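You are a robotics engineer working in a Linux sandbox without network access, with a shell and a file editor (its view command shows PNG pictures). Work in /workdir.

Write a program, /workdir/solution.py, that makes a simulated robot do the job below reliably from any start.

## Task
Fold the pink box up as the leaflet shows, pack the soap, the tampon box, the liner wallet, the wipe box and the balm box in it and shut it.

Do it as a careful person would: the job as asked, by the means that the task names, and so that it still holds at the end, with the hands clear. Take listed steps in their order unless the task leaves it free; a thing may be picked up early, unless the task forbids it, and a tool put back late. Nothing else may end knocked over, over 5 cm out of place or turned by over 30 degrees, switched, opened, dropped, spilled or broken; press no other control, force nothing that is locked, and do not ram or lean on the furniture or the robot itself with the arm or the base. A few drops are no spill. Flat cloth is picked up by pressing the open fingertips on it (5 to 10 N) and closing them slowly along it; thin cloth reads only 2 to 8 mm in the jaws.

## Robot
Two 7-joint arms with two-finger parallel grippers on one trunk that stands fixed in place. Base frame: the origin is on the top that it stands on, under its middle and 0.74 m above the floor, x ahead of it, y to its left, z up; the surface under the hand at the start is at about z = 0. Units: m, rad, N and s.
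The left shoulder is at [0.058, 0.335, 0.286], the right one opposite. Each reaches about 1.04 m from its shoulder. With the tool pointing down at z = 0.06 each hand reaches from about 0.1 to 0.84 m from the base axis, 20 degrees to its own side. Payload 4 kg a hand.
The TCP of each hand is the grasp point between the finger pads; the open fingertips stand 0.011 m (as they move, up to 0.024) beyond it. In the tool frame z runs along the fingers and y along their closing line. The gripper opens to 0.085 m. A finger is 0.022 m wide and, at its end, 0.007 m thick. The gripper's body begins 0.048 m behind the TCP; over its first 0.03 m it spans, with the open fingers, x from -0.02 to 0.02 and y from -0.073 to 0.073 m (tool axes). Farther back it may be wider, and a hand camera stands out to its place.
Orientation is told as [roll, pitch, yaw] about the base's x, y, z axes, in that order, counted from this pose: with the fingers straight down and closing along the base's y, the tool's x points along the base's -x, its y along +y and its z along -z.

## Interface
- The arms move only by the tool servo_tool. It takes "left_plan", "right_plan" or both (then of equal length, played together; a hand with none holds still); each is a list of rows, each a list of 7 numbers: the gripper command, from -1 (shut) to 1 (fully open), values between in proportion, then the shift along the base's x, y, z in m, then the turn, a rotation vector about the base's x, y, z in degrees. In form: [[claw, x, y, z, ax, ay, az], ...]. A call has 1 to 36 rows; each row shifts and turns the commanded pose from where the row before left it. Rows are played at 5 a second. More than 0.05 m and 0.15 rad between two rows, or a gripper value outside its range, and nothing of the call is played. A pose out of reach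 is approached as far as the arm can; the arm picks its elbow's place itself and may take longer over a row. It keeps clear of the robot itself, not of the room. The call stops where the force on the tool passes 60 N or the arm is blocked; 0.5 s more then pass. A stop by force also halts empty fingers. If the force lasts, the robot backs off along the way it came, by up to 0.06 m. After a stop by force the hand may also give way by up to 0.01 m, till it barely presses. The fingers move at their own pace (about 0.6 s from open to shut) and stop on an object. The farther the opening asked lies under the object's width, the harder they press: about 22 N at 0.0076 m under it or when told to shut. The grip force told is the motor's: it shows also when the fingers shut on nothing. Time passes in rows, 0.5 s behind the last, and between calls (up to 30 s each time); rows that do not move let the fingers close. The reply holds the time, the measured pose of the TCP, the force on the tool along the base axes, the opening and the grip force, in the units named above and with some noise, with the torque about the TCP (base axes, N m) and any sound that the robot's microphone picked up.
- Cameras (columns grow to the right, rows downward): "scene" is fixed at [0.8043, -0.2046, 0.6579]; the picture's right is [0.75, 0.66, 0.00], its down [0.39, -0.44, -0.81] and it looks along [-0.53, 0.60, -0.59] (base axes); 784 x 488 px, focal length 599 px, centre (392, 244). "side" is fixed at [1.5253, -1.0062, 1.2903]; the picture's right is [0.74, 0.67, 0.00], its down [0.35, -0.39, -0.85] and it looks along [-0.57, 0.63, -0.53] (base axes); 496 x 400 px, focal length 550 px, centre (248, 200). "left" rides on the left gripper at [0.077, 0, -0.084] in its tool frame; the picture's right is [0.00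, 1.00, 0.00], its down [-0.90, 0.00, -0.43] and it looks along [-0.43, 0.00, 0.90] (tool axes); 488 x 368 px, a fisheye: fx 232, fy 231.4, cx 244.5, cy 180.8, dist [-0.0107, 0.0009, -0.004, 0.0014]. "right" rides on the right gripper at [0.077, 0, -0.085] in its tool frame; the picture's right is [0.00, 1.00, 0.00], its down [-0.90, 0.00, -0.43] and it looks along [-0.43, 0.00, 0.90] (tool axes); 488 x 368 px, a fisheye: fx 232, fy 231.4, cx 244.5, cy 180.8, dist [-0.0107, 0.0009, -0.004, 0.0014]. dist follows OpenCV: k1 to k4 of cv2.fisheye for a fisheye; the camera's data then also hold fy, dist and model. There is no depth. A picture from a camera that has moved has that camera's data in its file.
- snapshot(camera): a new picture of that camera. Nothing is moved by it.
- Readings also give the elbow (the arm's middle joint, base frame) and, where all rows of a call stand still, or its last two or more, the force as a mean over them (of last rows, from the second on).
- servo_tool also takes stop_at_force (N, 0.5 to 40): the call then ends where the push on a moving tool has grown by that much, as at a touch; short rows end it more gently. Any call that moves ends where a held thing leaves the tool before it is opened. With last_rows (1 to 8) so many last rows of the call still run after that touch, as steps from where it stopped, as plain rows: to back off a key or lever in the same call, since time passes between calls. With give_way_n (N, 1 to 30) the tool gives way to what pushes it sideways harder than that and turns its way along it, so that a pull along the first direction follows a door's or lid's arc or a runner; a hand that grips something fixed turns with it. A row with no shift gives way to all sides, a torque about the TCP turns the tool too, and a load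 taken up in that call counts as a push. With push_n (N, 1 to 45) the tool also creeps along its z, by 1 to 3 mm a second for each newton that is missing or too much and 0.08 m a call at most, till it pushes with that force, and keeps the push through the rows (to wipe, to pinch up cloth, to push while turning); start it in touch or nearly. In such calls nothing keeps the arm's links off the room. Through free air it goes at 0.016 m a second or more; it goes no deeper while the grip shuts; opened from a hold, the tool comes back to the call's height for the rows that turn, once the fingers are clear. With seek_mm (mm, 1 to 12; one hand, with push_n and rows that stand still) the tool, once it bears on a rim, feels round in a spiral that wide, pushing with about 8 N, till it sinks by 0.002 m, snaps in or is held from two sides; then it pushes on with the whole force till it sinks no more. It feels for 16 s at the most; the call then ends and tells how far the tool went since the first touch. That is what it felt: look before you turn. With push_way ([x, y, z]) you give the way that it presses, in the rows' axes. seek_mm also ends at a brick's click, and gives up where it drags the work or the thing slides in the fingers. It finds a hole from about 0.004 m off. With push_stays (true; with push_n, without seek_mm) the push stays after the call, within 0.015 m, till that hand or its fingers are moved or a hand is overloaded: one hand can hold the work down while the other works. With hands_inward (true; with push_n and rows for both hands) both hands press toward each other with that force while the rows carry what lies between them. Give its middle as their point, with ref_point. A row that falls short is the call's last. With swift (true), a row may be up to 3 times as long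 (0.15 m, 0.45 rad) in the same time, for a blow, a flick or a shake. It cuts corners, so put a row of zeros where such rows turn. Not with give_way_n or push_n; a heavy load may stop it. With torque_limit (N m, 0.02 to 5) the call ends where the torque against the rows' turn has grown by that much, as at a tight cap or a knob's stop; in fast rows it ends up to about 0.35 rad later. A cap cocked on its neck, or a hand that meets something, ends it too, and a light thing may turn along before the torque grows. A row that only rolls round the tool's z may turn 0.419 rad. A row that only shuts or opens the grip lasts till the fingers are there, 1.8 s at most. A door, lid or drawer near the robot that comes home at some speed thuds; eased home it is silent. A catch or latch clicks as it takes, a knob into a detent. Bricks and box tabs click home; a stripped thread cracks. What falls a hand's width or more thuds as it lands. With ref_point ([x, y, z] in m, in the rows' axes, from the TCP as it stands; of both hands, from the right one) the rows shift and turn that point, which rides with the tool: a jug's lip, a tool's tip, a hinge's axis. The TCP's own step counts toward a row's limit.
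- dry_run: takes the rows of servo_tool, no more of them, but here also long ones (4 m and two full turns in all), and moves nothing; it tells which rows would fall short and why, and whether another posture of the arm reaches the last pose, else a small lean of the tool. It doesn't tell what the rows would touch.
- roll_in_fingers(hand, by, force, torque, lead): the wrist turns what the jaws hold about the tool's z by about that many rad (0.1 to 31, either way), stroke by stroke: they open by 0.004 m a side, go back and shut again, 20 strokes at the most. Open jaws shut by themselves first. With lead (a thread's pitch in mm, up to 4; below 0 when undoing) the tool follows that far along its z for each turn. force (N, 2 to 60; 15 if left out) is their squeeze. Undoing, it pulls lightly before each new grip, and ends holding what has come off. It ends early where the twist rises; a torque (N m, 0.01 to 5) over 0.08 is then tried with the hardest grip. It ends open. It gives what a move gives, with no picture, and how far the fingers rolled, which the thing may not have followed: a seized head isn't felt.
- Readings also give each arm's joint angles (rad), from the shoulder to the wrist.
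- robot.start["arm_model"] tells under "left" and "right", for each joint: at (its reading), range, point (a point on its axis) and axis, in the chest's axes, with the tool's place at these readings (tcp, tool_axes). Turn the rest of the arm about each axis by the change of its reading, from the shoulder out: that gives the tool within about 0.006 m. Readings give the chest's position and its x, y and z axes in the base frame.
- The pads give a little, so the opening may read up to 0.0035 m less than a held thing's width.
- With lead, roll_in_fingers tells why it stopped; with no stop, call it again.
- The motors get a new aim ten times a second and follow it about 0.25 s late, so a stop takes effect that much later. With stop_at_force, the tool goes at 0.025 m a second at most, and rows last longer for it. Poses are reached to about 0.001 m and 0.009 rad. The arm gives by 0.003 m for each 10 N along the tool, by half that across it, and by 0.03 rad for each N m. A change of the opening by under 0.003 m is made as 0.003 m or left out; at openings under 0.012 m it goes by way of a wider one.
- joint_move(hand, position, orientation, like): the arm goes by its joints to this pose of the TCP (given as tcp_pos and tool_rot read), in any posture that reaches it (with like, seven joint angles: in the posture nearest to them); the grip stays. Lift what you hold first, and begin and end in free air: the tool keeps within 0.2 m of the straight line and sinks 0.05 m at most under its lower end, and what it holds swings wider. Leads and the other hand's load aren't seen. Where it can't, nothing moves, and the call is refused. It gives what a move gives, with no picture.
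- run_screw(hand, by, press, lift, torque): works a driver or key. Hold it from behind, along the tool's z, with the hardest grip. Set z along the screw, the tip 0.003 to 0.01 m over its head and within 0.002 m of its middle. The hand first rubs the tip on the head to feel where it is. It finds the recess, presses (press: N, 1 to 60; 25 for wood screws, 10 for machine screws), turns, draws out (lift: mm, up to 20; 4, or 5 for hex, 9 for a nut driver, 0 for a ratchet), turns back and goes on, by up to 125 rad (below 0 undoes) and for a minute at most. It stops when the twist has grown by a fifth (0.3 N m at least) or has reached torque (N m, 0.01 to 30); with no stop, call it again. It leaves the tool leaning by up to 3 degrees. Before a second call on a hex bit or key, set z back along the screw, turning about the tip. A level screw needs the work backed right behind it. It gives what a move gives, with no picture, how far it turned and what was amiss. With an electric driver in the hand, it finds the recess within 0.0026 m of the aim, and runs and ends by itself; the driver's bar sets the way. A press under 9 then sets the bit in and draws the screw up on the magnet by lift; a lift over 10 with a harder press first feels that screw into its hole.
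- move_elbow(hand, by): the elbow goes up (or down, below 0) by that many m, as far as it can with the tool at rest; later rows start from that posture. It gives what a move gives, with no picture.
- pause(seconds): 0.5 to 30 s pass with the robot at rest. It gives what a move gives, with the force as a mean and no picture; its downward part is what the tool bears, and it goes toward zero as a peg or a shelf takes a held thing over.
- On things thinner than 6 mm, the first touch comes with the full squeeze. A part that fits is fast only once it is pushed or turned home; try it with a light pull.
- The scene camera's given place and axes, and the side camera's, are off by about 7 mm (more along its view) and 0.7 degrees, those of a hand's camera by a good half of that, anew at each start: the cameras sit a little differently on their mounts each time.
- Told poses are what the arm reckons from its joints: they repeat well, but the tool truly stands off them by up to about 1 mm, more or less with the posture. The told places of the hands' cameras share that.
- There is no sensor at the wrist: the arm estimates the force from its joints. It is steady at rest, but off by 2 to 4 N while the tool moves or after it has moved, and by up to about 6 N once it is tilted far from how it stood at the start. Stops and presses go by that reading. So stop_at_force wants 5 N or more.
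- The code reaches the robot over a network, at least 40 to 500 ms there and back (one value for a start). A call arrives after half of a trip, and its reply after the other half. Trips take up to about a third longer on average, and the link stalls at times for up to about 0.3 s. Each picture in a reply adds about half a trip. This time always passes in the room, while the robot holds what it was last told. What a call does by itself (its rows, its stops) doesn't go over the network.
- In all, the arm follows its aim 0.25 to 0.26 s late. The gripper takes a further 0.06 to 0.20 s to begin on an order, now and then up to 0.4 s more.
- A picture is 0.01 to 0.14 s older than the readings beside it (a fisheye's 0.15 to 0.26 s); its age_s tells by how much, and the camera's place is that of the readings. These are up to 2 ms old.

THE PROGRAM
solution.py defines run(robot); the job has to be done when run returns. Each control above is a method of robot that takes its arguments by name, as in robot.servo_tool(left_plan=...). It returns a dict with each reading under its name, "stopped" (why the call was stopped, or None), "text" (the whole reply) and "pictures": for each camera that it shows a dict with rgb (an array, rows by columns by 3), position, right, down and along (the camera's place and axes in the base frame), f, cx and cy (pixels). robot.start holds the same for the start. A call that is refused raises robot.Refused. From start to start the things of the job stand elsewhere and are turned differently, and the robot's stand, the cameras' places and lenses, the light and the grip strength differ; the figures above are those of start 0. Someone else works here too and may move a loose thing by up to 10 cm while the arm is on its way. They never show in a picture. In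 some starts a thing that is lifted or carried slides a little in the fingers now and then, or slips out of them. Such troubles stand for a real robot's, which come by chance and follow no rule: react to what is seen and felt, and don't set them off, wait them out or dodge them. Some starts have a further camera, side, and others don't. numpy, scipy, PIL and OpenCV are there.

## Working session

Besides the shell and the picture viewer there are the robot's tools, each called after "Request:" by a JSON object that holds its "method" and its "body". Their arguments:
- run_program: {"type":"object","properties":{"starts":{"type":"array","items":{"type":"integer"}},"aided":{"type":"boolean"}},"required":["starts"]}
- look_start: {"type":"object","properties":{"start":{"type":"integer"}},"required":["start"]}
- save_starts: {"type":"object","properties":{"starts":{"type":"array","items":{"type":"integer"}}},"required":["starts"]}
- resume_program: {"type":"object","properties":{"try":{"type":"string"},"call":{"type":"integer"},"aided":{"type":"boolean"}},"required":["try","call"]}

Start 0 reads:
time_s: 0.0
left_tcp_pos: [0.4206, 0.6243, 0.2773]
left_tool_rot: [0.0, 0.002, 0.0]
left_ft_force: [0.0, 0.0, 0.0]
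left_moment: [0.0, 0.0, 0.0]
left_grip_width: 0.0852
left_grip_force: 0.1
left_joint angles: [-0.405, 0.41, 0.424, 1.464, -0.171, 1.306, -2.299]
left_elbow: [0.2139, 0.4031, 0.6711]
right_tcp_pos: [0.3726, 0.0521, 0.287]
right_tool_rot: [0.0, 0.0, -0.002]
right_ft_force: [0.0, 0.0, 0.0]
right_moment: [0.0, 0.0, 0.0]
right_grip_width: 0.0852
right_grip_force: 0.1
right_joint angles: [0.897, 0.459, 0.023, 1.326, -0.01, 1.358, 2.267]
right_elbow: [0.181, -0.1881, 0.6632]
chest position: [0.0, -0.0001, 0.2857]
chest axes: [[1.0, -0.0002, 0.0], [0.0002, 1.0, 0.0], [0.0, 0.0, 1.0]]
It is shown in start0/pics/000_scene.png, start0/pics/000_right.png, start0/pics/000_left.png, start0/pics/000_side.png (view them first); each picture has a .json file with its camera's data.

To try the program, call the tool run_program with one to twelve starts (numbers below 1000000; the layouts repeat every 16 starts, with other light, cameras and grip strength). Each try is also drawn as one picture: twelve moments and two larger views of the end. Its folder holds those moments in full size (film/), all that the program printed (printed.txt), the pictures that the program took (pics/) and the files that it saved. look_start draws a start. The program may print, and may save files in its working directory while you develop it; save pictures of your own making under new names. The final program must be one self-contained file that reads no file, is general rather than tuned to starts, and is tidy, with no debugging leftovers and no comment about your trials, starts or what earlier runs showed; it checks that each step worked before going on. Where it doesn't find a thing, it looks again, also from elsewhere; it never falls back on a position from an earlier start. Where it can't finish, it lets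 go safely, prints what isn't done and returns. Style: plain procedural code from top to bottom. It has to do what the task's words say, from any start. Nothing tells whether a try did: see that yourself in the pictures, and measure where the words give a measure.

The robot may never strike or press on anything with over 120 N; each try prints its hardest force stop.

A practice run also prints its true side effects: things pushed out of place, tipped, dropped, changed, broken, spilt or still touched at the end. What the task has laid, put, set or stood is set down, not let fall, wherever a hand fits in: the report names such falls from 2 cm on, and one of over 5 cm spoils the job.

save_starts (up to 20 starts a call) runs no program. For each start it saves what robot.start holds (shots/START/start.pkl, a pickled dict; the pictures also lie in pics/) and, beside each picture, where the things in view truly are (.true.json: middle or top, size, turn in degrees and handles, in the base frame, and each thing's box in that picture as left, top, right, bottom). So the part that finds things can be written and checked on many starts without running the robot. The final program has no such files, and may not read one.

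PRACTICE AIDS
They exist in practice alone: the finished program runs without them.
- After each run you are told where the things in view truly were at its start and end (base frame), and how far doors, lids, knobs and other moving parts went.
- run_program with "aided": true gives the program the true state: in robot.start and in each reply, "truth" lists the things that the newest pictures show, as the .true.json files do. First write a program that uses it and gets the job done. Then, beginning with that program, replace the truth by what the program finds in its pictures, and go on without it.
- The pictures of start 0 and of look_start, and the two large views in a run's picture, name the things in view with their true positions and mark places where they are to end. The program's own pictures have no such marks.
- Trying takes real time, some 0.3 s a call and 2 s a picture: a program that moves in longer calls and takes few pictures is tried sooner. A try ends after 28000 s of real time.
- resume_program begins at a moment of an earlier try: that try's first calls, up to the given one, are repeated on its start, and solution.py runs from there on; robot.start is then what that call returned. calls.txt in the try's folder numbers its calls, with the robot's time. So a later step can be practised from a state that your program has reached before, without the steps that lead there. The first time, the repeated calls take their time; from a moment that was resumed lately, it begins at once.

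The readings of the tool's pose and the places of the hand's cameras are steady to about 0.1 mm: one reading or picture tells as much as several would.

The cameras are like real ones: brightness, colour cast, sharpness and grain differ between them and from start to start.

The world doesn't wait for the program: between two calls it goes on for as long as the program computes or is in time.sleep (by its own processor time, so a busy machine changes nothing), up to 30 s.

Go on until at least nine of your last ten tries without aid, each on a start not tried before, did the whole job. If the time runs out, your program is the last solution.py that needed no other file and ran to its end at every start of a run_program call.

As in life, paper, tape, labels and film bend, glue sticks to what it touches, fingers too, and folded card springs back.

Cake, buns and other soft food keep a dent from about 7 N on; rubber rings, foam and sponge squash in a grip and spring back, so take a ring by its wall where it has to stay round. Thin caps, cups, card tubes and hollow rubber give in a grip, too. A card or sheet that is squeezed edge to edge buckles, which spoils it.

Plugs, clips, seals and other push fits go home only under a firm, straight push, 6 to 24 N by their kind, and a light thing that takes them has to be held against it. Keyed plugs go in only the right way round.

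```bash
cd /workdir && ls -laR . | head -50 && cat start0/pics/*.json; nproc; free -g
```

```text
.:
total 16
drwxr-xr-x  4 agent agent 4096 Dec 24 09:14 .
drwxr-xr-x 22 root  root  4096 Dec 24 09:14 ..
drwxr-xr-x  2 agent agent 4096 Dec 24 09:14 pics
drwxr-xr-x  3 agent agent 4096 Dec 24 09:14 start0

./pics:
total 8
drwxr-xr-x 2 agent agent 4096 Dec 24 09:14 .
drwxr-xr-x 4 agent agent 4096 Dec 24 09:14 ..

./start0:
total 12
drwxr-xr-x 3 agent agent 4096 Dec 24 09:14 .
drwxr-xr-x 4 agent agent 4096 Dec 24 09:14 ..
drwxr-xr-x 2 agent agent 4096 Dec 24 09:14 pics

./start0/pics:
total 1288
drwxr-xr-x 2 agent agent   4096 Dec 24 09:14 .
drwxr-xr-x 3 agent agent   4096 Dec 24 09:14 ..
-rw-r--r-- 1 agent agent    272 Jan  1  1970 000_left.json
-rw-r--r-- 1 agent agent 252673 Jan  1  1970 000_left.png
-rw-r--r-- 1 agent agent    271 Jan  1  1970 000_right.json
-rw-r--r-- 1 agent agent 232696 Jan  1  1970 000_right.png
-rw-r--r-- 1 agent agent    197 Jan  1  1970 000_scene.json
-rw-r--r-- 1 agent agent 493525 Jan  1  1970 000_scene.png
-rw-r--r-- 1 agent agent    198 Jan  1  1970 000_side.json
-rw-r--r-- 1 agent agent 307388 Jan  1  1970 000_side.png
{"position": [0.3427, 0.6227, 0.3616], "right": [-0.0003, 1.0, -0.001], "down": [0.9028, 0.0007, 0.4301], "along": [0.4301, -0.0008, -0.9028], "f": 232.0, "cx": 244.5, "cy": 180.8, "fy": 231.4, "dist": [-0.0107, 0.0009, -0.004, 0.0014], "model": "fisheye", "age_s": 0.179}{"position": [0.2948, 0.0524, 0.3715], "right": [0.0013, 1.0, -0.0002], "down": [0.9028, -0.001, 0.4302], "along": [0.4303, -0.0007, -0.9028], "f": 232.0, "cx": 244.5, "cy": 180.8, "fy": 231.4, "dist": [-0.0107, 0.0009, -0.004, 0.0014], "model": "fisheye", "age_s": 0.22}{"position": [0.8043, -0.2046, 0.6579], "right": [0.7474, 0.6644, 0.0], "down": [0.394, -0.4433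, -0.8051], "along": [-0.5349, 0.6017, -0.5931], "f": 598.7, "cx": 392.0, "cy": 244.0, "age_s": 0.037}{"position": [1.5253, -1.0062, 1.2903], "right": [0.7431, 0.6692, 0.0], "down": [0.3528, -0.3917, -0.8498], "along": [-0.5686, 0.6315, -0.5272], "f": 549.5, "cx": 248.0, "cy": 200.0, "age_s": 0.055}2
               total        used        free      shared  buff/cache   available
Mem:               3           0           3           0           0           3
Swap:              0           0           0
```

View /workdir/start0/pics/000_scene.png

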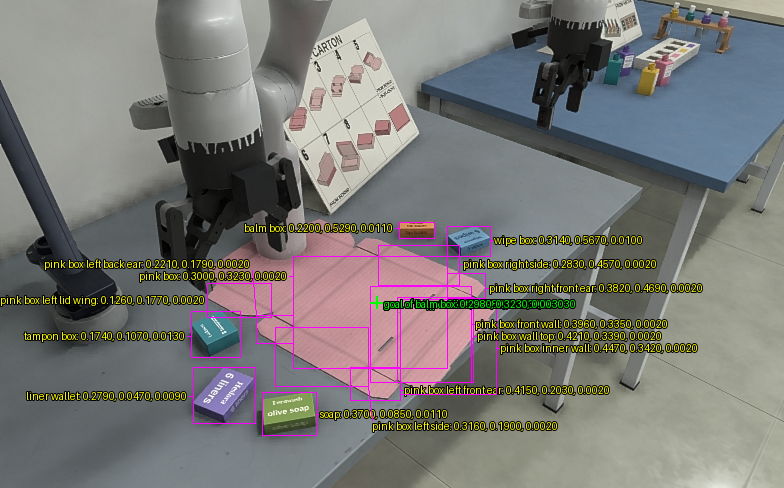

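View /workdir/start0/pics/000_right.png

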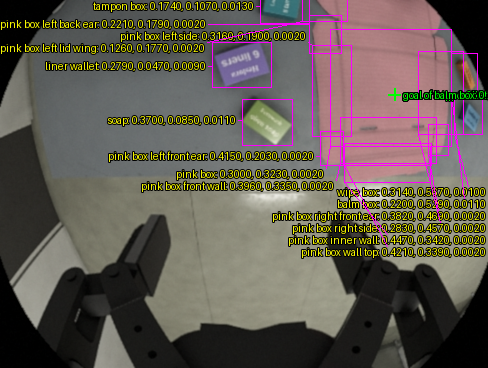

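View /workdir/start0/pics/000_left.png

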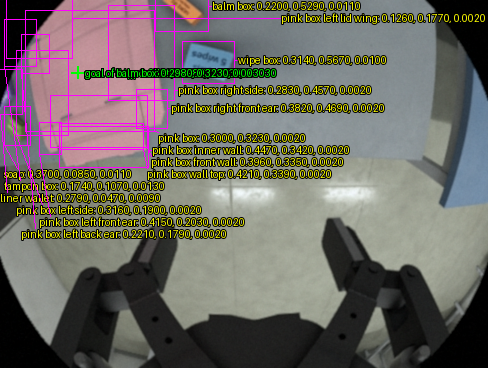

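View /workdir/start0/pics/000_side.png

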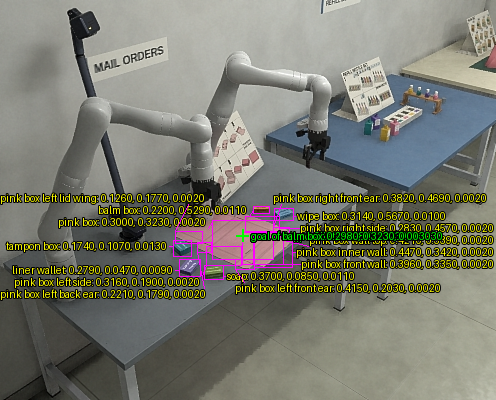

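Request:
{"method": "save_starts", "body": {"starts": [0,1,2,3,4,5,6,7,8,9,10,11,12,13,14,15]}}

```text
shots/0: start.pkl, pics/000_scene.true.json, pics/000_right.true.json, pics/000_left.true.json, pics/000_side.true.json
shots/1: start.pkl, pics/000_scene.true.json, pics/000_right.true.json, pics/000_left.true.json, pics/000_side.true.json
shots/2: start.pkl, pics/000_scene.true.json, pics/000_right.true.json, pics/000_left.true.json, pics/000_side.true.json
shots/3: start.pkl, pics/000_scene.true.json, pics/000_right.true.json, pics/000_left.true.json, pics/000_side.true.json
shots/4: start.pkl, pics/000_scene.true.json, pics/000_right.true.json, pics/000_left.true.json, pics/000_side.true.json
shots/5: start.pkl, pics/000_scene.true.json, pics/000_right.true.json, pics/000_left.true.json, pics/000_side.true.json
shots/6: start.pkl, pics/000_scene.true.json, pics/000_right.true.json, pics/000_left.true.json, pics/000_side.true.json
shots/7: start.pkl, pics/000_scene.true.json, pics/000_right.true.json, pics/000_left.true.json, pics/000_side.true.json
shots/8: start.pkl, pics/000_scene.true.json, pics/000_right.true.json, pics/000_left.true.json, pics/000_side.true.json
shots/9: start.pkl, pics/000_scene.true.json, pics/000_right.true.json, pics/000_left.true.json, pics/000_side.true.json
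shots/10: start.pkl, pics/000_scene.true.json, pics/000_right.true.json, pics/000_left.true.json, pics/000_side.true.json
shots/11: start.pkl, pics/000_scene.true.json, pics/000_right.true.json, pics/000_left.true.json, pics/000_side.true.json
shots/12: start.pkl, pics/000_scene.true.json, pics/000_right.true.json, pics/000_left.true.json, pics/000_side.true.json
shots/13: start.pkl, pics/000_scene.true.json, pics/000_right.true.json, pics/000_left.true.json, pics/000_side.true.json
shots/14: start.pkl, pics/000_scene.true.json, pics/000_right.true.json, pics/000_left.true.json, pics/000_side.true.json
shots/15: start.pkl, pics/000_scene.true.json, pics/000_right.true.json, pics/000_left.true.json, pics/000_side.true.json
```

```bash
cd /workdir && ls -R shots/0 && cat shots/0/pics/000_scene.true.json && python3 -c "
import pickle
d=pickle.load(open('shots/0/start.pkl','rb'))
for k,v in d.items():
    if k=='pictures':
        for c,p in v.items():
            print(c,{a:(b if a!='rgb' else b.shape) for a,b in p.items()})
    else: print(k,v)
"; python3 -V; pip list 2>/dev/null
```

```text
shots/0:
pics
start.pkl

shots/0/pics:
000_left.json
000_left.png
000_left.true.json
000_right.json
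000_right.png
000_right.true.json
000_scene.json
000_scene.png
000_scene.true.json
000_side.json
000_side.png
000_side.true.json
{"time_s": 0.0, "things": [{"name": "pink box", "centre": [0.3, 0.323, 0.002], "size": [0.223, 0.148, 0.003], "yaw": 97.0, "tilt": 0, "foot_top_z": [0.0, 0.003], "box": [293, 256, 447, 368]}, {"name": "soap", "centre": [0.37, 0.085, 0.011], "size": [0.066, 0.042, 0.022], "yaw": 54.0, "tilt": 0, "foot_top_z": [0.0, 0.022], "box": [262, 392, 316, 435]}, {"name": "pink box inside", "top": [0.298, 0.323, 0.003], "size": [0.196, 0.111], "yaw": 97.0}, {"name": "tampon box", "centre": [0.174, 0.107, 0.013], "size": [0.056, 0.05, 0.026], "yaw": 171.0, "tilt": 0, "foot_top_z": [0.0, 0.026], "box": [191, 311, 240, 357]}, {"name": "liner wallet", "centre": [0.279, 0.047, 0.009], "size": [0.07, 0.05, 0.018], "yaw": -72.0, "tilt": 0, "foot_top_z": [0.0, 0.018], "box": [193, 367, 255, 423]}, {"name": "wipe box", "centre": [0.314, 0.567, 0.01], "size": [0.066, 0.044, 0.02], "yaw": -108.0, "tilt": 0, "foot_top_z": [0.0, 0.02], "box": [447, 226, 490, 256]}, {"name": "balm box", "centre": [0.22, 0.529, 0.011], "size": [0.066, 0.022, 0.022], "yaw": 44.0, "tilt": 0, "foot_top_z": [0.0, 0.022], "box": [399, 222, 434, 238]}, {"name": "pink box right front ear", "centre": [0.382, 0.469, 0.002], "handles": [[0.404, 0.467, 0.002]], "moves": "turns", "axis": [0.12, -0.99, 0.0], "pivot": [0.353, 0.466, 0.002], "now": -0.0, "shut_open": [90.0, 0.0], "box": [447, 273, 485, 298]}, {"name": "pink box left side", "centre": [0.316, 0.19, 0.002], "moves": "turns", "axis": [-0.99, -0.12, 0.0], "pivot": [0.314, 0.213, 0.002], "now": 0.0, "shut_open": [90.0, 0.0], "box": [275, 327, 368, 386]}, {"name": "pink box left front ear", "centre": [0.415, 0.203, 0.002], "handles": [[0.436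, 0.215, 0.002]], "moves": "turns", "axis": [0.12, -0.99, 0.0], "pivot": [0.387, 0.198, 0.002], "now": -0.0, "shut_open": [90.0, 0.0], "box": [350, 367, 400, 400]}, {"name": "pink box left back ear", "centre": [0.221, 0.179, 0.002], "handles": [[0.201, 0.185, 0.002]], "moves": "turns", "axis": [-0.12, 0.99, 0.0], "pivot": [0.246, 0.181, 0.002], "now": 0.0, "shut_open": [90.0, 0.0], "box": [256, 315, 293, 343]}, {"name": "pink box right side", "centre": [0.283, 0.457, 0.002], "moves": "turns", "axis": [0.99, 0.12, 0.0], "pivot": [0.286, 0.434, 0.002], "now": 0.0, "shut_open": [90.0, 0.0], "box": [378, 245, 459, 285]}, {"name": "pink box inner wall", "centre": [0.447, 0.342, 0.002], "handles": [[0.461, 0.344, 0.002]], "moves": "turns", "axis": [0.12, -0.99, 0.0], "pivot": [0.425, 0.339, 0.002], "now": -0.0, "shut_open": [90.0, 0.0], "box": [400, 299, 496, 394]}, {"name": "pink box wall top", "centre": [0.421, 0.339, 0.002], "moves": "turns", "axis": [0.12, -0.99, 0.0], "pivot": [0.418, 0.338, 0.002], "now": -0.0, "shut_open": [90.0, 0.0], "box": [397, 297, 473, 382]}, {"name": "pink box left lid wing", "centre": [0.126, 0.177, 0.002], "handles": [[0.117, 0.163, 0.002]], "moves": "turns", "axis": [-0.99, -0.12, 0.0], "pivot": [0.126, 0.194, 0.002], "now": 0.0, "shut_open": [90.0, 0.0], "box": [207, 283, 271, 317]}, {"name": "pink box front wall", "centre": [0.396, 0.335, 0.002], "moves": "turns", "axis": [0.12, -0.99, 0.0], "pivot": [0.373, 0.333, 0.002], "now": -0.0, "shut_open": [90.0, 0.0], "box": [370, 286, 471, 382]}]}stopped None
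text time_s: 0.0
left_tcp_pos: [0.4206, 0.6243, 0.2773]
left_tool_rot: [0.0, 0.002, 0.0]
left_ft_force: [0.0, 0.0, 0.0]
left_moment: [0.0, 0.0, 0.0]
left_grip_width: 0.0852
left_grip_force: 0.1
left_joint angles: [-0.405, 0.41, 0.424, 1.464, -0.171, 1.306, -2.299]
left_elbow: [0.2139, 0.4031, 0.6711]
right_tcp_pos: [0.3726, 0.0521, 0.287]
right_tool_rot: [0.0, 0.0, -0.002]
right_ft_force: [0.0, 0.0, 0.0]
right_moment: [0.0, 0.0, 0.0]
right_grip_width: 0.0852
right_grip_force: 0.1
right_joint angles: [0.897, 0.459, 0.023, 1.326, -0.01, 1.358, 2.267]
right_elbow: [0.181, -0.1881, 0.6632]
chest position: [0.0, -0.0001, 0.2857]
chest axes: [[1.0, -0.0002, 0.0], [0.0002, 1.0, 0.0], [0.0, 0.0, 1.0]]
time_s 0.0
left_tcp_pos [0.4206, 0.6243, 0.2773]
left_tool_rot [0.0, 0.002, 0.0]
left_ft_force [0.0, 0.0, 0.0]
left_moment [0.0, 0.0, 0.0]
left_grip_width 0.0852
left_grip_force 0.1
left_joint angles [-0.405, 0.41, 0.424, 1.464, -0.171, 1.306, -2.299]
left_elbow [0.2139, 0.4031, 0.6711]
right_tcp_pos [0.3726, 0.0521, 0.287]
right_tool_rot [0.0, 0.0, -0.002]
right_ft_force [0.0, 0.0, 0.0]
right_moment [0.0, 0.0, 0.0]
right_grip_width 0.0852
right_grip_force 0.1
right_joint angles [0.897, 0.459, 0.023, 1.326, -0.01, 1.358, 2.267]
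right_elbow [0.181, -0.1881, 0.6632]
chest position [0.0, -0.0001, 0.2857]
chest axes [[1.0, -0.0002, 0.0], [0.0002, 1.0, 0.0], [0.0, 0.0, 1.0]]
scene {'position': array([ 0.8043, -0.2046,  0.6579]), 'right': array([0.7474, 0.6644, 0.    ]), 'down': array([ 0.394 , -0.4433, -0.8051]), 'along': array([-0.5349,  0.6017, -0.5931]), 'f': 598.7, 'cx': 392.0, 'cy': 244.0, 'age_s': 0.037, 'rgb': (488, 784, 3)}
right {'position': array([0.2948, 0.0524, 0.3715]), 'right': array([ 1.3e-03,  1.0e+00, -2.0e-04]), 'down': array([ 0.9028, -0.001 ,  0.4302]), 'along': array([ 4.303e-01, -7.000e-04, -9.028e-01]), 'f': 232.0, 'cx': 244.5, 'cy': 180.8, 'fy': 231.4, 'dist': array([-0.0107,  0.0009, -0.004 ,  0.0014]), 'model': 'fisheye', 'age_s': 0.22, 'rgb': (368, 488, 3)}
left {'position': array([0.3427, 0.6227, 0.3616]), 'right': array([-3.e-04,  1.e+00, -1.e-03]), 'down': array([9.028e-01, 7.000e-04, 4.301e-01]), 'along': array([ 4.301e-01, -8.000e-04, -9.028e-01]), 'f': 232.0, 'cx': 244.5, 'cy': 180.8, 'fy': 231.4, 'dist': array([-0.0107,  0.0009, -0.004 ,  0.0014]), 'model': 'fisheye', 'age_s': 0.179, 'rgb': (368, 488, 3)}
side {'position': array([ 1.5253, -1.0062,  1.2903]), 'right': array([0.7431, 0.6692, 0.    ]), 'down': array([ 0.3528, -0.3917, -0.8498]), 'along': array([-0.5686,  0.6315, -0.5272]), 'f': 549.5, 'cx': 248.0, 'cy': 200.0, 'age_s': 0.055, 'rgb': (400, 496, 3)}
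arm_model {'left': {'at': [-0.40561, 0.41033, 0.42377, 1.46346, -0.17069, 1.30551, -2.29877], 'range': [[-3.05433, 3.05433], [-2.19911, 2.19911], [-3.05433, 3.05433], [0.03491, 2.53073], [-3.05433, 3.05433], [-2.04204, 2.04204], [-3.05433, 3.05433]], 'point': [[0.06, 0.33, -0.1283], [0.0579, 0.3349, 0.0], [0.1325, 0.3739, 0.193], [0.2141, 0.4026, 0.3848], [0.3523, 0.5484, 0.3289], [0.4204, 0.6246, 0.301], [0.4204, 0.6244, 0.1335]], 'axis': [[0.0, 0.0, -1.0], [-0.3946, 0.9189, 0.0], [0.3665, 0.1574, 0.917], [-0.7062, 0.6888, 0.1641], [0.6415, 0.7205, -0.2633], [-0.7468, 0.6651, 0.0002], [-0.001, -0.0008, -1.0]], 'slides': [False, False, False, False, False, False, False], 'tcp': [0.4202, 0.6242, -0.0085], 'tool_axes': [[-1.0, -0.0005, 0.001], [-0.0005, 1.0, -0.0008], [-0.001, -0.0008, -1.0]]}, 'right': {'at': [0.8964, 0.45867, 0.02321, 1.32558, -0.01082, 1.35769, 2.26736], 'range': [[-3.05433, 3.05433], [-2.19911, 2.19911], [-3.05433, 3.05433], [0.03491, 2.53073], [-3.05433, 3.05433], [-2.04204, 2.04204], [-3.05433, 3.05433]], 'point': [[0.06, -0.33, -0.1283], [0.0642, -0.3334, 0.0], [0.1273, -0.2646, 0.1887], [0.1806, -0.1877, 0.3772], [0.3065, -0.0275, 0.333], [0.3729, 0.052, 0.3106], [0.3727, 0.0521, 0.1432]], 'axis': [[0.0, 0.0, 1.0], [-0.7811, 0.6244, 0.0], [-0.2765, -0.3458, -0.8966], [-0.7679, 0.6405, -0.0103], [-0.6277, -0.7491, 0.2117], [-0.7665, 0.6423, 0.0003], [0.0004, 0.0, 1.0]], 'slides': [False, False, False, False, False, False, False], 'tcp': [0.3726, 0.0521, 0.0011], 'tool_axes': [[-1.0, 0.001, 0.0004], [0.001, 1.0, 0.0], [-0.0004, 0.0, -1.0]]}}
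Python 3.13.15
```

```bash
cd /workdir && python3 -c "
import json,glob,pickle
for s in range(16):
    T={}
    for f in glob.glob(f'shots/{s}/pics/*.true.json'):
        for t in json.load(open(f))['things']: T[t['name']]=t
    d=pickle.load(open(f'shots/{s}/start.pkl','rb'))
    print(s, list(d['pictures'].keys()), d['left_tcp_pos'], d['right_tcp_pos'], d['chest position'], d['pictures']['scene']['position'], d['arm_model']['left']['point'][0], d['arm_model']['right']['point'][0])
    for n in ['pink box','pink box inside','soap','tampon box','liner wallet','wipe box','balm box']:
        t=T.get(n)
        if t: print('   ',n,t.get('centre',t.get('top')),t['size'],t['yaw'])
    print('    ',[n[9:] for n in T if n.startswith('pink box ')], [n for n in T if not n.startswith('pink') and n not in ['soap','tampon box','liner wallet','wipe box','balm box']])
"
python3 -c "
from PIL import Image
ims=[Image.open(f'/workdir/shots/{s}/pics/000_scene.png') for s in range(16)]
print([i.size for i in ims])
for k in range(4):
    W=Image.new('RGB',(784*2,488*2))
    for j in range(4): W.paste(ims[k*4+j],((j%2)*784,(j//2)*488))
    W.save(f'/tmp/m{k}.png')
"; python3 -c "import cv2,scipy,numpy;print(cv2.__version__,scipy.__version__,numpy.__version__)"; python3 -c "import matplotlib"; python3 -c "import mujoco"; which gcc g++
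```

```text
0 ['scene', 'right', 'left', 'side'] [0.4206, 0.6243, 0.2773] [0.3726, 0.0521, 0.287] [0.0, -0.0001, 0.2857] [ 0.8043 -0.2046  0.6579] [0.06, 0.33, -0.1283] [0.06, -0.33, -0.1283]
    pink box [0.3, 0.323, 0.002] [0.223, 0.148, 0.003] 97.0
    pink box inside [0.298, 0.323, 0.003] [0.196, 0.111] 97.0
    soap [0.37, 0.085, 0.011] [0.066, 0.042, 0.022] 54.0
    tampon box [0.174, 0.107, 0.013] [0.056, 0.05, 0.026] 171.0
    liner wallet [0.279, 0.047, 0.009] [0.07, 0.05, 0.018] -72.0
    wipe box [0.314, 0.567, 0.01] [0.066, 0.044, 0.02] -108.0
    balm box [0.22, 0.529, 0.011] [0.066, 0.022, 0.022] 44.0
     ['inside', 'right front ear', 'left side', 'left front ear', 'left back ear', 'right side', 'inner wall', 'wall top', 'left lid wing', 'front wall'] []
1 ['scene', 'right', 'left', 'side'] [0.4079, 0.476, 0.3242] [0.3763, 0.0023, 0.3161] [-0.0001, 0.0, 0.2859] [1.0374 1.2472 1.4647] [0.06, 0.33, -0.1283] [0.06, -0.33, -0.1283]
    pink box [0.227, 0.264, 0.002] [0.223, 0.148, 0.003] 71.0
    pink box inside [0.226, 0.264, 0.003] [0.196, 0.111] 71.0
    soap [0.439, 0.1, 0.011] [0.066, 0.042, 0.022] -61.0
    tampon box [0.16, 0.02, 0.013] [0.056, 0.05, 0.026] -116.0
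    liner wallet [0.304, -0.011, 0.009] [0.07, 0.05, 0.018] -84.0
    wipe box [0.326, 0.533, 0.01] [0.066, 0.044, 0.02] 137.0
    balm box [0.34, 0.664, 0.011] [0.066, 0.022, 0.022] 10.0
     ['inside', 'left front ear', 'right front ear', 'right side', 'inner wall', 'wall top', 'left side', 'front wall', 'right back ear'] []
2 ['scene', 'right', 'left', 'side'] [0.4106, 0.6304, 0.2796] [0.4517, 0.0868, 0.2926] [-0.0, 0.0, 0.2858] [1.1747 1.1895 0.8529] [0.06, 0.33, -0.1283] [0.06, -0.33, -0.1283]
    pink box [0.376, 0.301, 0.002] [0.223, 0.148, 0.003] 91.0
    pink box inside [0.374, 0.301, 0.003] [0.196, 0.111] 91.0
    soap [0.434, 0.073, 0.011] [0.066, 0.042, 0.022] 146.0
    tampon box [0.238, 0.025, 0.013] [0.056, 0.05, 0.026] -13.0
    liner wallet [0.432, -0.129, 0.009] [0.07, 0.05, 0.018] 150.0
    wipe box [0.382, 0.519, 0.01] [0.066, 0.044, 0.02] -49.0
    balm box [0.259, 0.562, 0.011] [0.066, 0.022, 0.022] 162.0
     ['inside', 'left front ear', 'left side', 'right side', 'right front ear', 'left back ear', 'front wall', 'wall top', 'right back ear', 'inner wall'] []
3 ['scene', 'right', 'left', 'side'] [0.4295, 0.6183, 0.2914] [0.3733, 0.0387, 0.2647] [0.0, -0.0, 0.2858] [ 0.8316 -0.2267  0.8233] [0.06, 0.33, -0.1283] [0.06, -0.33, -0.1283]
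    pink box [0.398, 0.241, 0.002] [0.223, 0.148, 0.003] 77.0
    pink box inside [0.397, 0.242, 0.003] [0.196, 0.111] 77.0
    soap [0.132, 0.073, 0.011] [0.066, 0.042, 0.022] 62.0
    tampon box [0.23, -0.052, 0.013] [0.056, 0.05, 0.026] -77.0
    liner wallet [0.352, 0.028, 0.009] [0.07, 0.05, 0.018] -122.0
    wipe box [0.354, 0.472, 0.01] [0.066, 0.044, 0.02] -126.0
    balm box [0.443, 0.509, 0.011] [0.066, 0.022, 0.022] -116.0
     ['inside', 'left side', 'left front ear', 'left back ear', 'front wall', 'wall top', 'left lid wing', 'back wall', 'inner wall', 'right back ear'] []
4 ['scene', 'right', 'left', 'side'] [0.4836, 0.5506, 0.2864] [0.3764, 0.0005, 0.3057] [0.0, 0.0, 0.2856] [ 0.9742 -0.0359  0.8345] [0.06, 0.33, -0.1283] [0.06, -0.33, -0.1283]
    pink box [0.314, 0.242, 0.002] [0.223, 0.148, 0.003] 99.0
    pink box inside [0.312, 0.241, 0.003] [0.196, 0.111] 99.0
    soap [0.338, -0.088, 0.011] [0.066, 0.042, 0.022] 148.0
    tampon box [0.165, -0.156, 0.013] [0.056, 0.05, 0.026] 158.0
    liner wallet [0.315, 0.014, 0.009] [0.07, 0.05, 0.018] -71.0
    wipe box [0.405, 0.599, 0.01] [0.066, 0.044, 0.02] -3.0
    balm box [0.336, 0.46, 0.011] [0.066, 0.022, 0.022] 140.0
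     ['inside', 'left side', 'left front ear', 'right front ear', 'left back ear', 'right side', 'left lid wing', 'front wall', 'wall top', 'inner wall'] []
5 ['scene', 'right', 'left', 'side'] [0.4766, 0.5823, 0.2788] [0.3715, 0.0607, 0.2742] [0.0, 0.0002, 0.2856] [ 0.8804 -0.2104  0.8406] [0.06, 0.33, -0.1283] [0.06, -0.33, -0.1283]
    pink box [0.318, 0.282, 0.002] [0.223, 0.148, 0.003] 63.0
    pink box inside [0.317, 0.283, 0.003] [0.196, 0.111] 63.0
    soap [0.229, -0.133, 0.011] [0.066, 0.042, 0.022] -156.0
    tampon box [0.428, -0.027, 0.013] [0.056, 0.05, 0.026] -32.0
    liner wallet [0.271, -0.018, 0.009] [0.07, 0.05, 0.018] -164.0
    wipe box [0.46, 0.575, 0.01] [0.066, 0.044, 0.02] -140.0
    balm box [0.365, 0.564, 0.011] [0.066, 0.022, 0.022] 37.0
     ['inside', 'left front ear', 'left side', 'inner wall', 'wall top', 'front wall', 'right side', 'right front ear', 'right back ear', 'left back ear'] []
6 ['scene', 'right', 'left', 'side'] [0.445, 0.6075, 0.2586] [0.372, 0.0552, 0.3341] [-0.0001, -0.0, 0.2857] [0.4559 1.202  0.7076] [0.06, 0.33, -0.1283] [0.06, -0.33, -0.1283]
    pink box [0.312, 0.349, 0.002] [0.223, 0.148, 0.003] 113.0
    pink box inside [0.311, 0.348, 0.003] [0.196, 0.111] 113.0
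    soap [0.108, 0.013, 0.011] [0.066, 0.042, 0.022] 23.0
    tampon box [0.345, 0.034, 0.013] [0.056, 0.05, 0.026] 49.0
    liner wallet [0.449, 0.038, 0.009] [0.07, 0.05, 0.018] -91.0
    wipe box [0.447, 0.605, 0.01] [0.066, 0.044, 0.02] 63.0
    balm box [0.346, 0.611, 0.011] [0.066, 0.022, 0.022] -103.0
     ['inside', 'right front ear', 'inner wall', 'wall top', 'front wall', 'right side', 'left back ear', 'left side', 'left lid wing', 'left front ear'] []
7 ['scene', 'right', 'left', 'side'] [0.4444, 0.6125, 0.3198] [0.3733, 0.0469, 0.328] [0.0, 0.0002, 0.2858] [0.8099 0.9761 0.6679] [0.06, 0.33, -0.1283] [0.06, -0.33, -0.1283]
    pink box [0.326, 0.326, 0.002] [0.223, 0.148, 0.003] 91.0
    pink box inside [0.325, 0.326, 0.003] [0.196, 0.111] 91.0
    soap [0.412, 0.06, 0.011] [0.066, 0.042, 0.022] -134.0
    tampon box [0.2, 0.099, 0.013] [0.056, 0.05, 0.026] 107.0
    liner wallet [0.372, -0.039, 0.009] [0.07, 0.05, 0.018] -17.0
    wipe box [0.407, 0.584, 0.01] [0.066, 0.044, 0.02] -63.0
    balm box [0.173, 0.588, 0.011] [0.066, 0.022, 0.022] 68.0
     ['inside', 'right front ear', 'left side', 'left front ear', 'right side', 'left back ear', 'right back ear', 'wall top', 'front wall', 'inner wall'] []
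8 ['scene', 'right', 'left', 'side'] [0.4628, 0.4782, 0.2698] [0.3754, 0.0205, 0.2693] [0.0001, -0.0001, 0.2857] [1.0486 0.779  1.2255] [0.06, 0.33, -0.1283] [0.06, -0.33, -0.1283]
    pink box [0.306, 0.277, 0.002] [0.223, 0.148, 0.003] 78.0
    pink box inside [0.304, 0.278, 0.003] [0.196, 0.111] 78.0
    soap [0.212, -0.056, 0.011] [0.066, 0.042, 0.022] 76.0
    tampon box [0.393, 0.052, 0.013] [0.056, 0.05, 0.026] -156.0
    liner wallet [0.391, -0.059, 0.009] [0.07, 0.05, 0.018] 68.0
    wipe box [0.387, 0.478, 0.01] [0.066, 0.044, 0.02] 179.0
    balm box [0.204, 0.571, 0.011] [0.066, 0.022, 0.022] 82.0
     ['inside', 'right front ear', 'left front ear', 'right side', 'left side', 'right back ear', 'wall top', 'front wall', 'inner wall', 'left back ear'] []
9 ['scene', 'right', 'left', 'side'] [0.4398, 0.4689, 0.3137] [0.3764, 0.0066, 0.2896] [0.0, -0.0, 0.2858] [0.7867 1.0983 1.262 ] [0.06, 0.33, -0.1283] [0.06, -0.33, -0.1283]
    pink box [0.316, 0.311, 0.002] [0.223, 0.148, 0.003] 90.0
    pink box inside [0.315, 0.311, 0.003] [0.196, 0.111] 90.0
    soap [0.42, 0.067, 0.011] [0.066, 0.042, 0.022] -83.0
    tampon box [0.315, -0.046, 0.013] [0.056, 0.05, 0.026] -27.0
    liner wallet [0.254, -0.179, 0.009] [0.07, 0.05, 0.018] -20.0
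    wipe box [0.26, 0.591, 0.01] [0.066, 0.044, 0.02] -78.0
    balm box [0.429, 0.555, 0.011] [0.066, 0.022, 0.022] 118.0
     ['inside', 'right front ear', 'right side', 'left front ear', 'left side', 'wall top', 'front wall', 'inner wall', 'left back ear', 'right back ear'] []
10 ['scene', 'right', 'left', 'side'] [0.5216, 0.3819, 0.2822] [0.3763, -0.0143, 0.3076] [0.0001, 0.0, 0.2859] [0.9213 1.1414 1.5227] [0.06, 0.33, -0.1283] [0.06, -0.33, -0.1283]
    pink box [0.279, 0.144, 0.002] [0.223, 0.148, 0.003] 93.0
    pink box inside [0.277, 0.144, 0.003] [0.196, 0.111] 93.0
    soap [0.301, -0.105, 0.011] [0.066, 0.042, 0.022] -23.0
    tampon box [0.396, -0.187, 0.013] [0.056, 0.05, 0.026] 35.0
    liner wallet [0.187, -0.209, 0.009] [0.07, 0.05, 0.018] 124.0
    wipe box [0.153, 0.363, 0.01] [0.066, 0.044, 0.02] 73.0
    balm box [0.303, 0.392, 0.011] [0.066, 0.022, 0.022] 139.0
     ['inside', 'left front ear', 'left side', 'right front ear', 'front wall', 'wall top', 'inner wall', 'left back ear', 'right side', 'back wall'] []
11 ['scene', 'right', 'left', 'side'] [0.52, 0.5448, 0.2322] [0.3761, 0.003, 0.2586] [-0.0, -0.0, 0.2859] [ 0.9622 -0.5107  1.0788] [0.06, 0.33, -0.1283] [0.06, -0.33, -0.1283]
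    pink box [0.314, 0.237, 0.002] [0.223, 0.148, 0.003] 97.0
    pink box inside [0.312, 0.236, 0.003] [0.196, 0.111] 97.0
    soap [0.37, -0.002, 0.011] [0.066, 0.042, 0.022] -47.0
    tampon box [0.284, -0.034, 0.013] [0.056, 0.05, 0.026] -12.0
    liner wallet [0.253, -0.181, 0.009] [0.07, 0.05, 0.018] 90.0
    wipe box [0.265, 0.495, 0.01] [0.066, 0.044, 0.02] -45.0
    balm box [0.285, 0.576, 0.011] [0.066, 0.022, 0.022] 4.0
     ['inside', 'left side', 'left front ear', 'left back ear', 'right front ear', 'front wall', 'left lid wing', 'wall top', 'right side', 'inner wall'] []
12 ['scene', 'right', 'left', 'side'] [0.168, 0.6628, 0.3325] [0.3755, 0.0225, 0.2601] [0.0, -0.0, 0.2858] [1.0797 0.8491 1.1265] [0.06, 0.33, -0.1283] [0.06, -0.33, -0.1283]
    pink box [0.316, 0.271, 0.002] [0.223, 0.148, 0.003] 96.0
    pink box inside [0.314, 0.271, 0.003] [0.196, 0.111] 96.0
    soap [0.404, -0.011, 0.011] [0.066, 0.042, 0.022] -25.0
    tampon box [0.284, -0.009, 0.013] [0.056, 0.05, 0.026] -76.0
    liner wallet [0.263, -0.187, 0.009] [0.07, 0.05, 0.018] -40.0
    wipe box [0.194, 0.551, 0.01] [0.066, 0.044, 0.02] 27.0
    balm box [0.312, 0.659, 0.011] [0.066, 0.022, 0.022] -89.0
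     ['inside', 'left side', 'left front ear', 'left back ear', 'left lid wing', 'front wall', 'wall top', 'inner wall', 'back wall'] ['box folding leaflet']
13 ['scene', 'right', 'left', 'side'] [0.5057, 0.5482, 0.2533] [0.3686, 0.0745, 0.3327] [-0.0, -0.0001, 0.2857] [ 0.8785 -0.1381  0.8288] [0.06, 0.33, -0.1283] [0.06, -0.33, -0.1283]
    pink box [0.272, 0.237, 0.002] [0.223, 0.148, 0.003] 97.0
    pink box inside [0.271, 0.237, 0.003] [0.196, 0.111] 97.0
    soap [0.284, -0.123, 0.011] [0.066, 0.042, 0.022] -31.0
    tampon box [0.273, -0.033, 0.013] [0.056, 0.05, 0.026] -167.0
    liner wallet [0.092, -0.063, 0.009] [0.07, 0.05, 0.018] 180.0
    wipe box [0.39, 0.465, 0.01] [0.066, 0.044, 0.02] 22.0
    balm box [0.226, 0.606, 0.011] [0.066, 0.022, 0.022] 105.0
     ['inside', 'left front ear', 'right front ear', 'left side', 'front wall', 'left back ear', 'wall top', 'inner wall', 'right side', 'back wall'] []
14 ['scene', 'right', 'left', 'side'] [0.4895, 0.5613, 0.2919] [0.3765, 0.0109, 0.3179] [-0.0002, 0.0, 0.2858] [ 0.8888 -0.4889  1.1029] [0.06, 0.33, -0.1283] [0.06, -0.33, -0.1283]
    pink box [0.294, 0.231, 0.002] [0.223, 0.148, 0.003] -88.0
    pink box inside [0.296, 0.231, 0.003] [0.196, 0.111] -88.0
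    soap [0.322, 0.003, 0.011] [0.066, 0.042, 0.022] 6.0
    tampon box [0.239, -0.088, 0.013] [0.056, 0.05, 0.026] 135.0
    liner wallet [0.399, -0.097, 0.009] [0.07, 0.05, 0.018] -55.0
    wipe box [0.218, 0.465, 0.01] [0.066, 0.044, 0.02] -112.0
    balm box [0.38, 0.6, 0.011] [0.066, 0.022, 0.022] 104.0
     ['inside', 'right back ear', 'right side', 'right lid wing', 'left lid wing', 'left back ear', 'right front ear', 'back wall', 'lid', 'left side'] []
15 ['scene', 'right', 'left', 'side'] [0.3597, 0.4837, 0.3378] [0.3763, -0.0001, 0.2824] [0.0002, -0.0001, 0.2858] [ 1.1943 -0.7827  1.0881] [0.06, 0.33, -0.1283] [0.06, -0.33, -0.1283]
    pink box [0.293, 0.225, 0.002] [0.223, 0.148, 0.003] 95.0
    pink box inside [0.291, 0.225, 0.003] [0.196, 0.111] 95.0
    soap [0.403, -0.108, 0.011] [0.066, 0.042, 0.022] -95.0
    tampon box [0.32, -0.004, 0.013] [0.056, 0.05, 0.026] 1.0
    liner wallet [0.163, -0.01, 0.009] [0.07, 0.05, 0.018] 66.0
    wipe box [0.343, 0.512, 0.01] [0.066, 0.044, 0.02] 56.0
    balm box [0.211, 0.488, 0.011] [0.066, 0.022, 0.022] 133.0
     ['inside', 'left front ear', 'left side', 'left back ear', 'right front ear', 'front wall', 'right side', 'wall top', 'inner wall', 'left lid wing'] []
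[(784, 488), (784, 488), (784, 488), (784, 488), (784, 488), (784, 488), (784, 488), (784, 488), (784, 488), (784, 488), (784, 488), (784, 488), (784, 488), (784, 488), (784, 488), (784, 488)]
4.12.0 1.16.1 2.3.5Traceback (most recent call last):
  File "<string>", line 1, in <module>
    import matplotlib
ModuleNotFoundError: No module named 'matplotlib'
which: no gcc in (/usr/local/sbin:/usr/local/bin:/usr/sbin:/usr/bin:/sbin:/bin)
which: no g++ in (/usr/local/sbin:/usr/local/bin:/usr/sbin:/usr/bin:/sbin:/bin)
```

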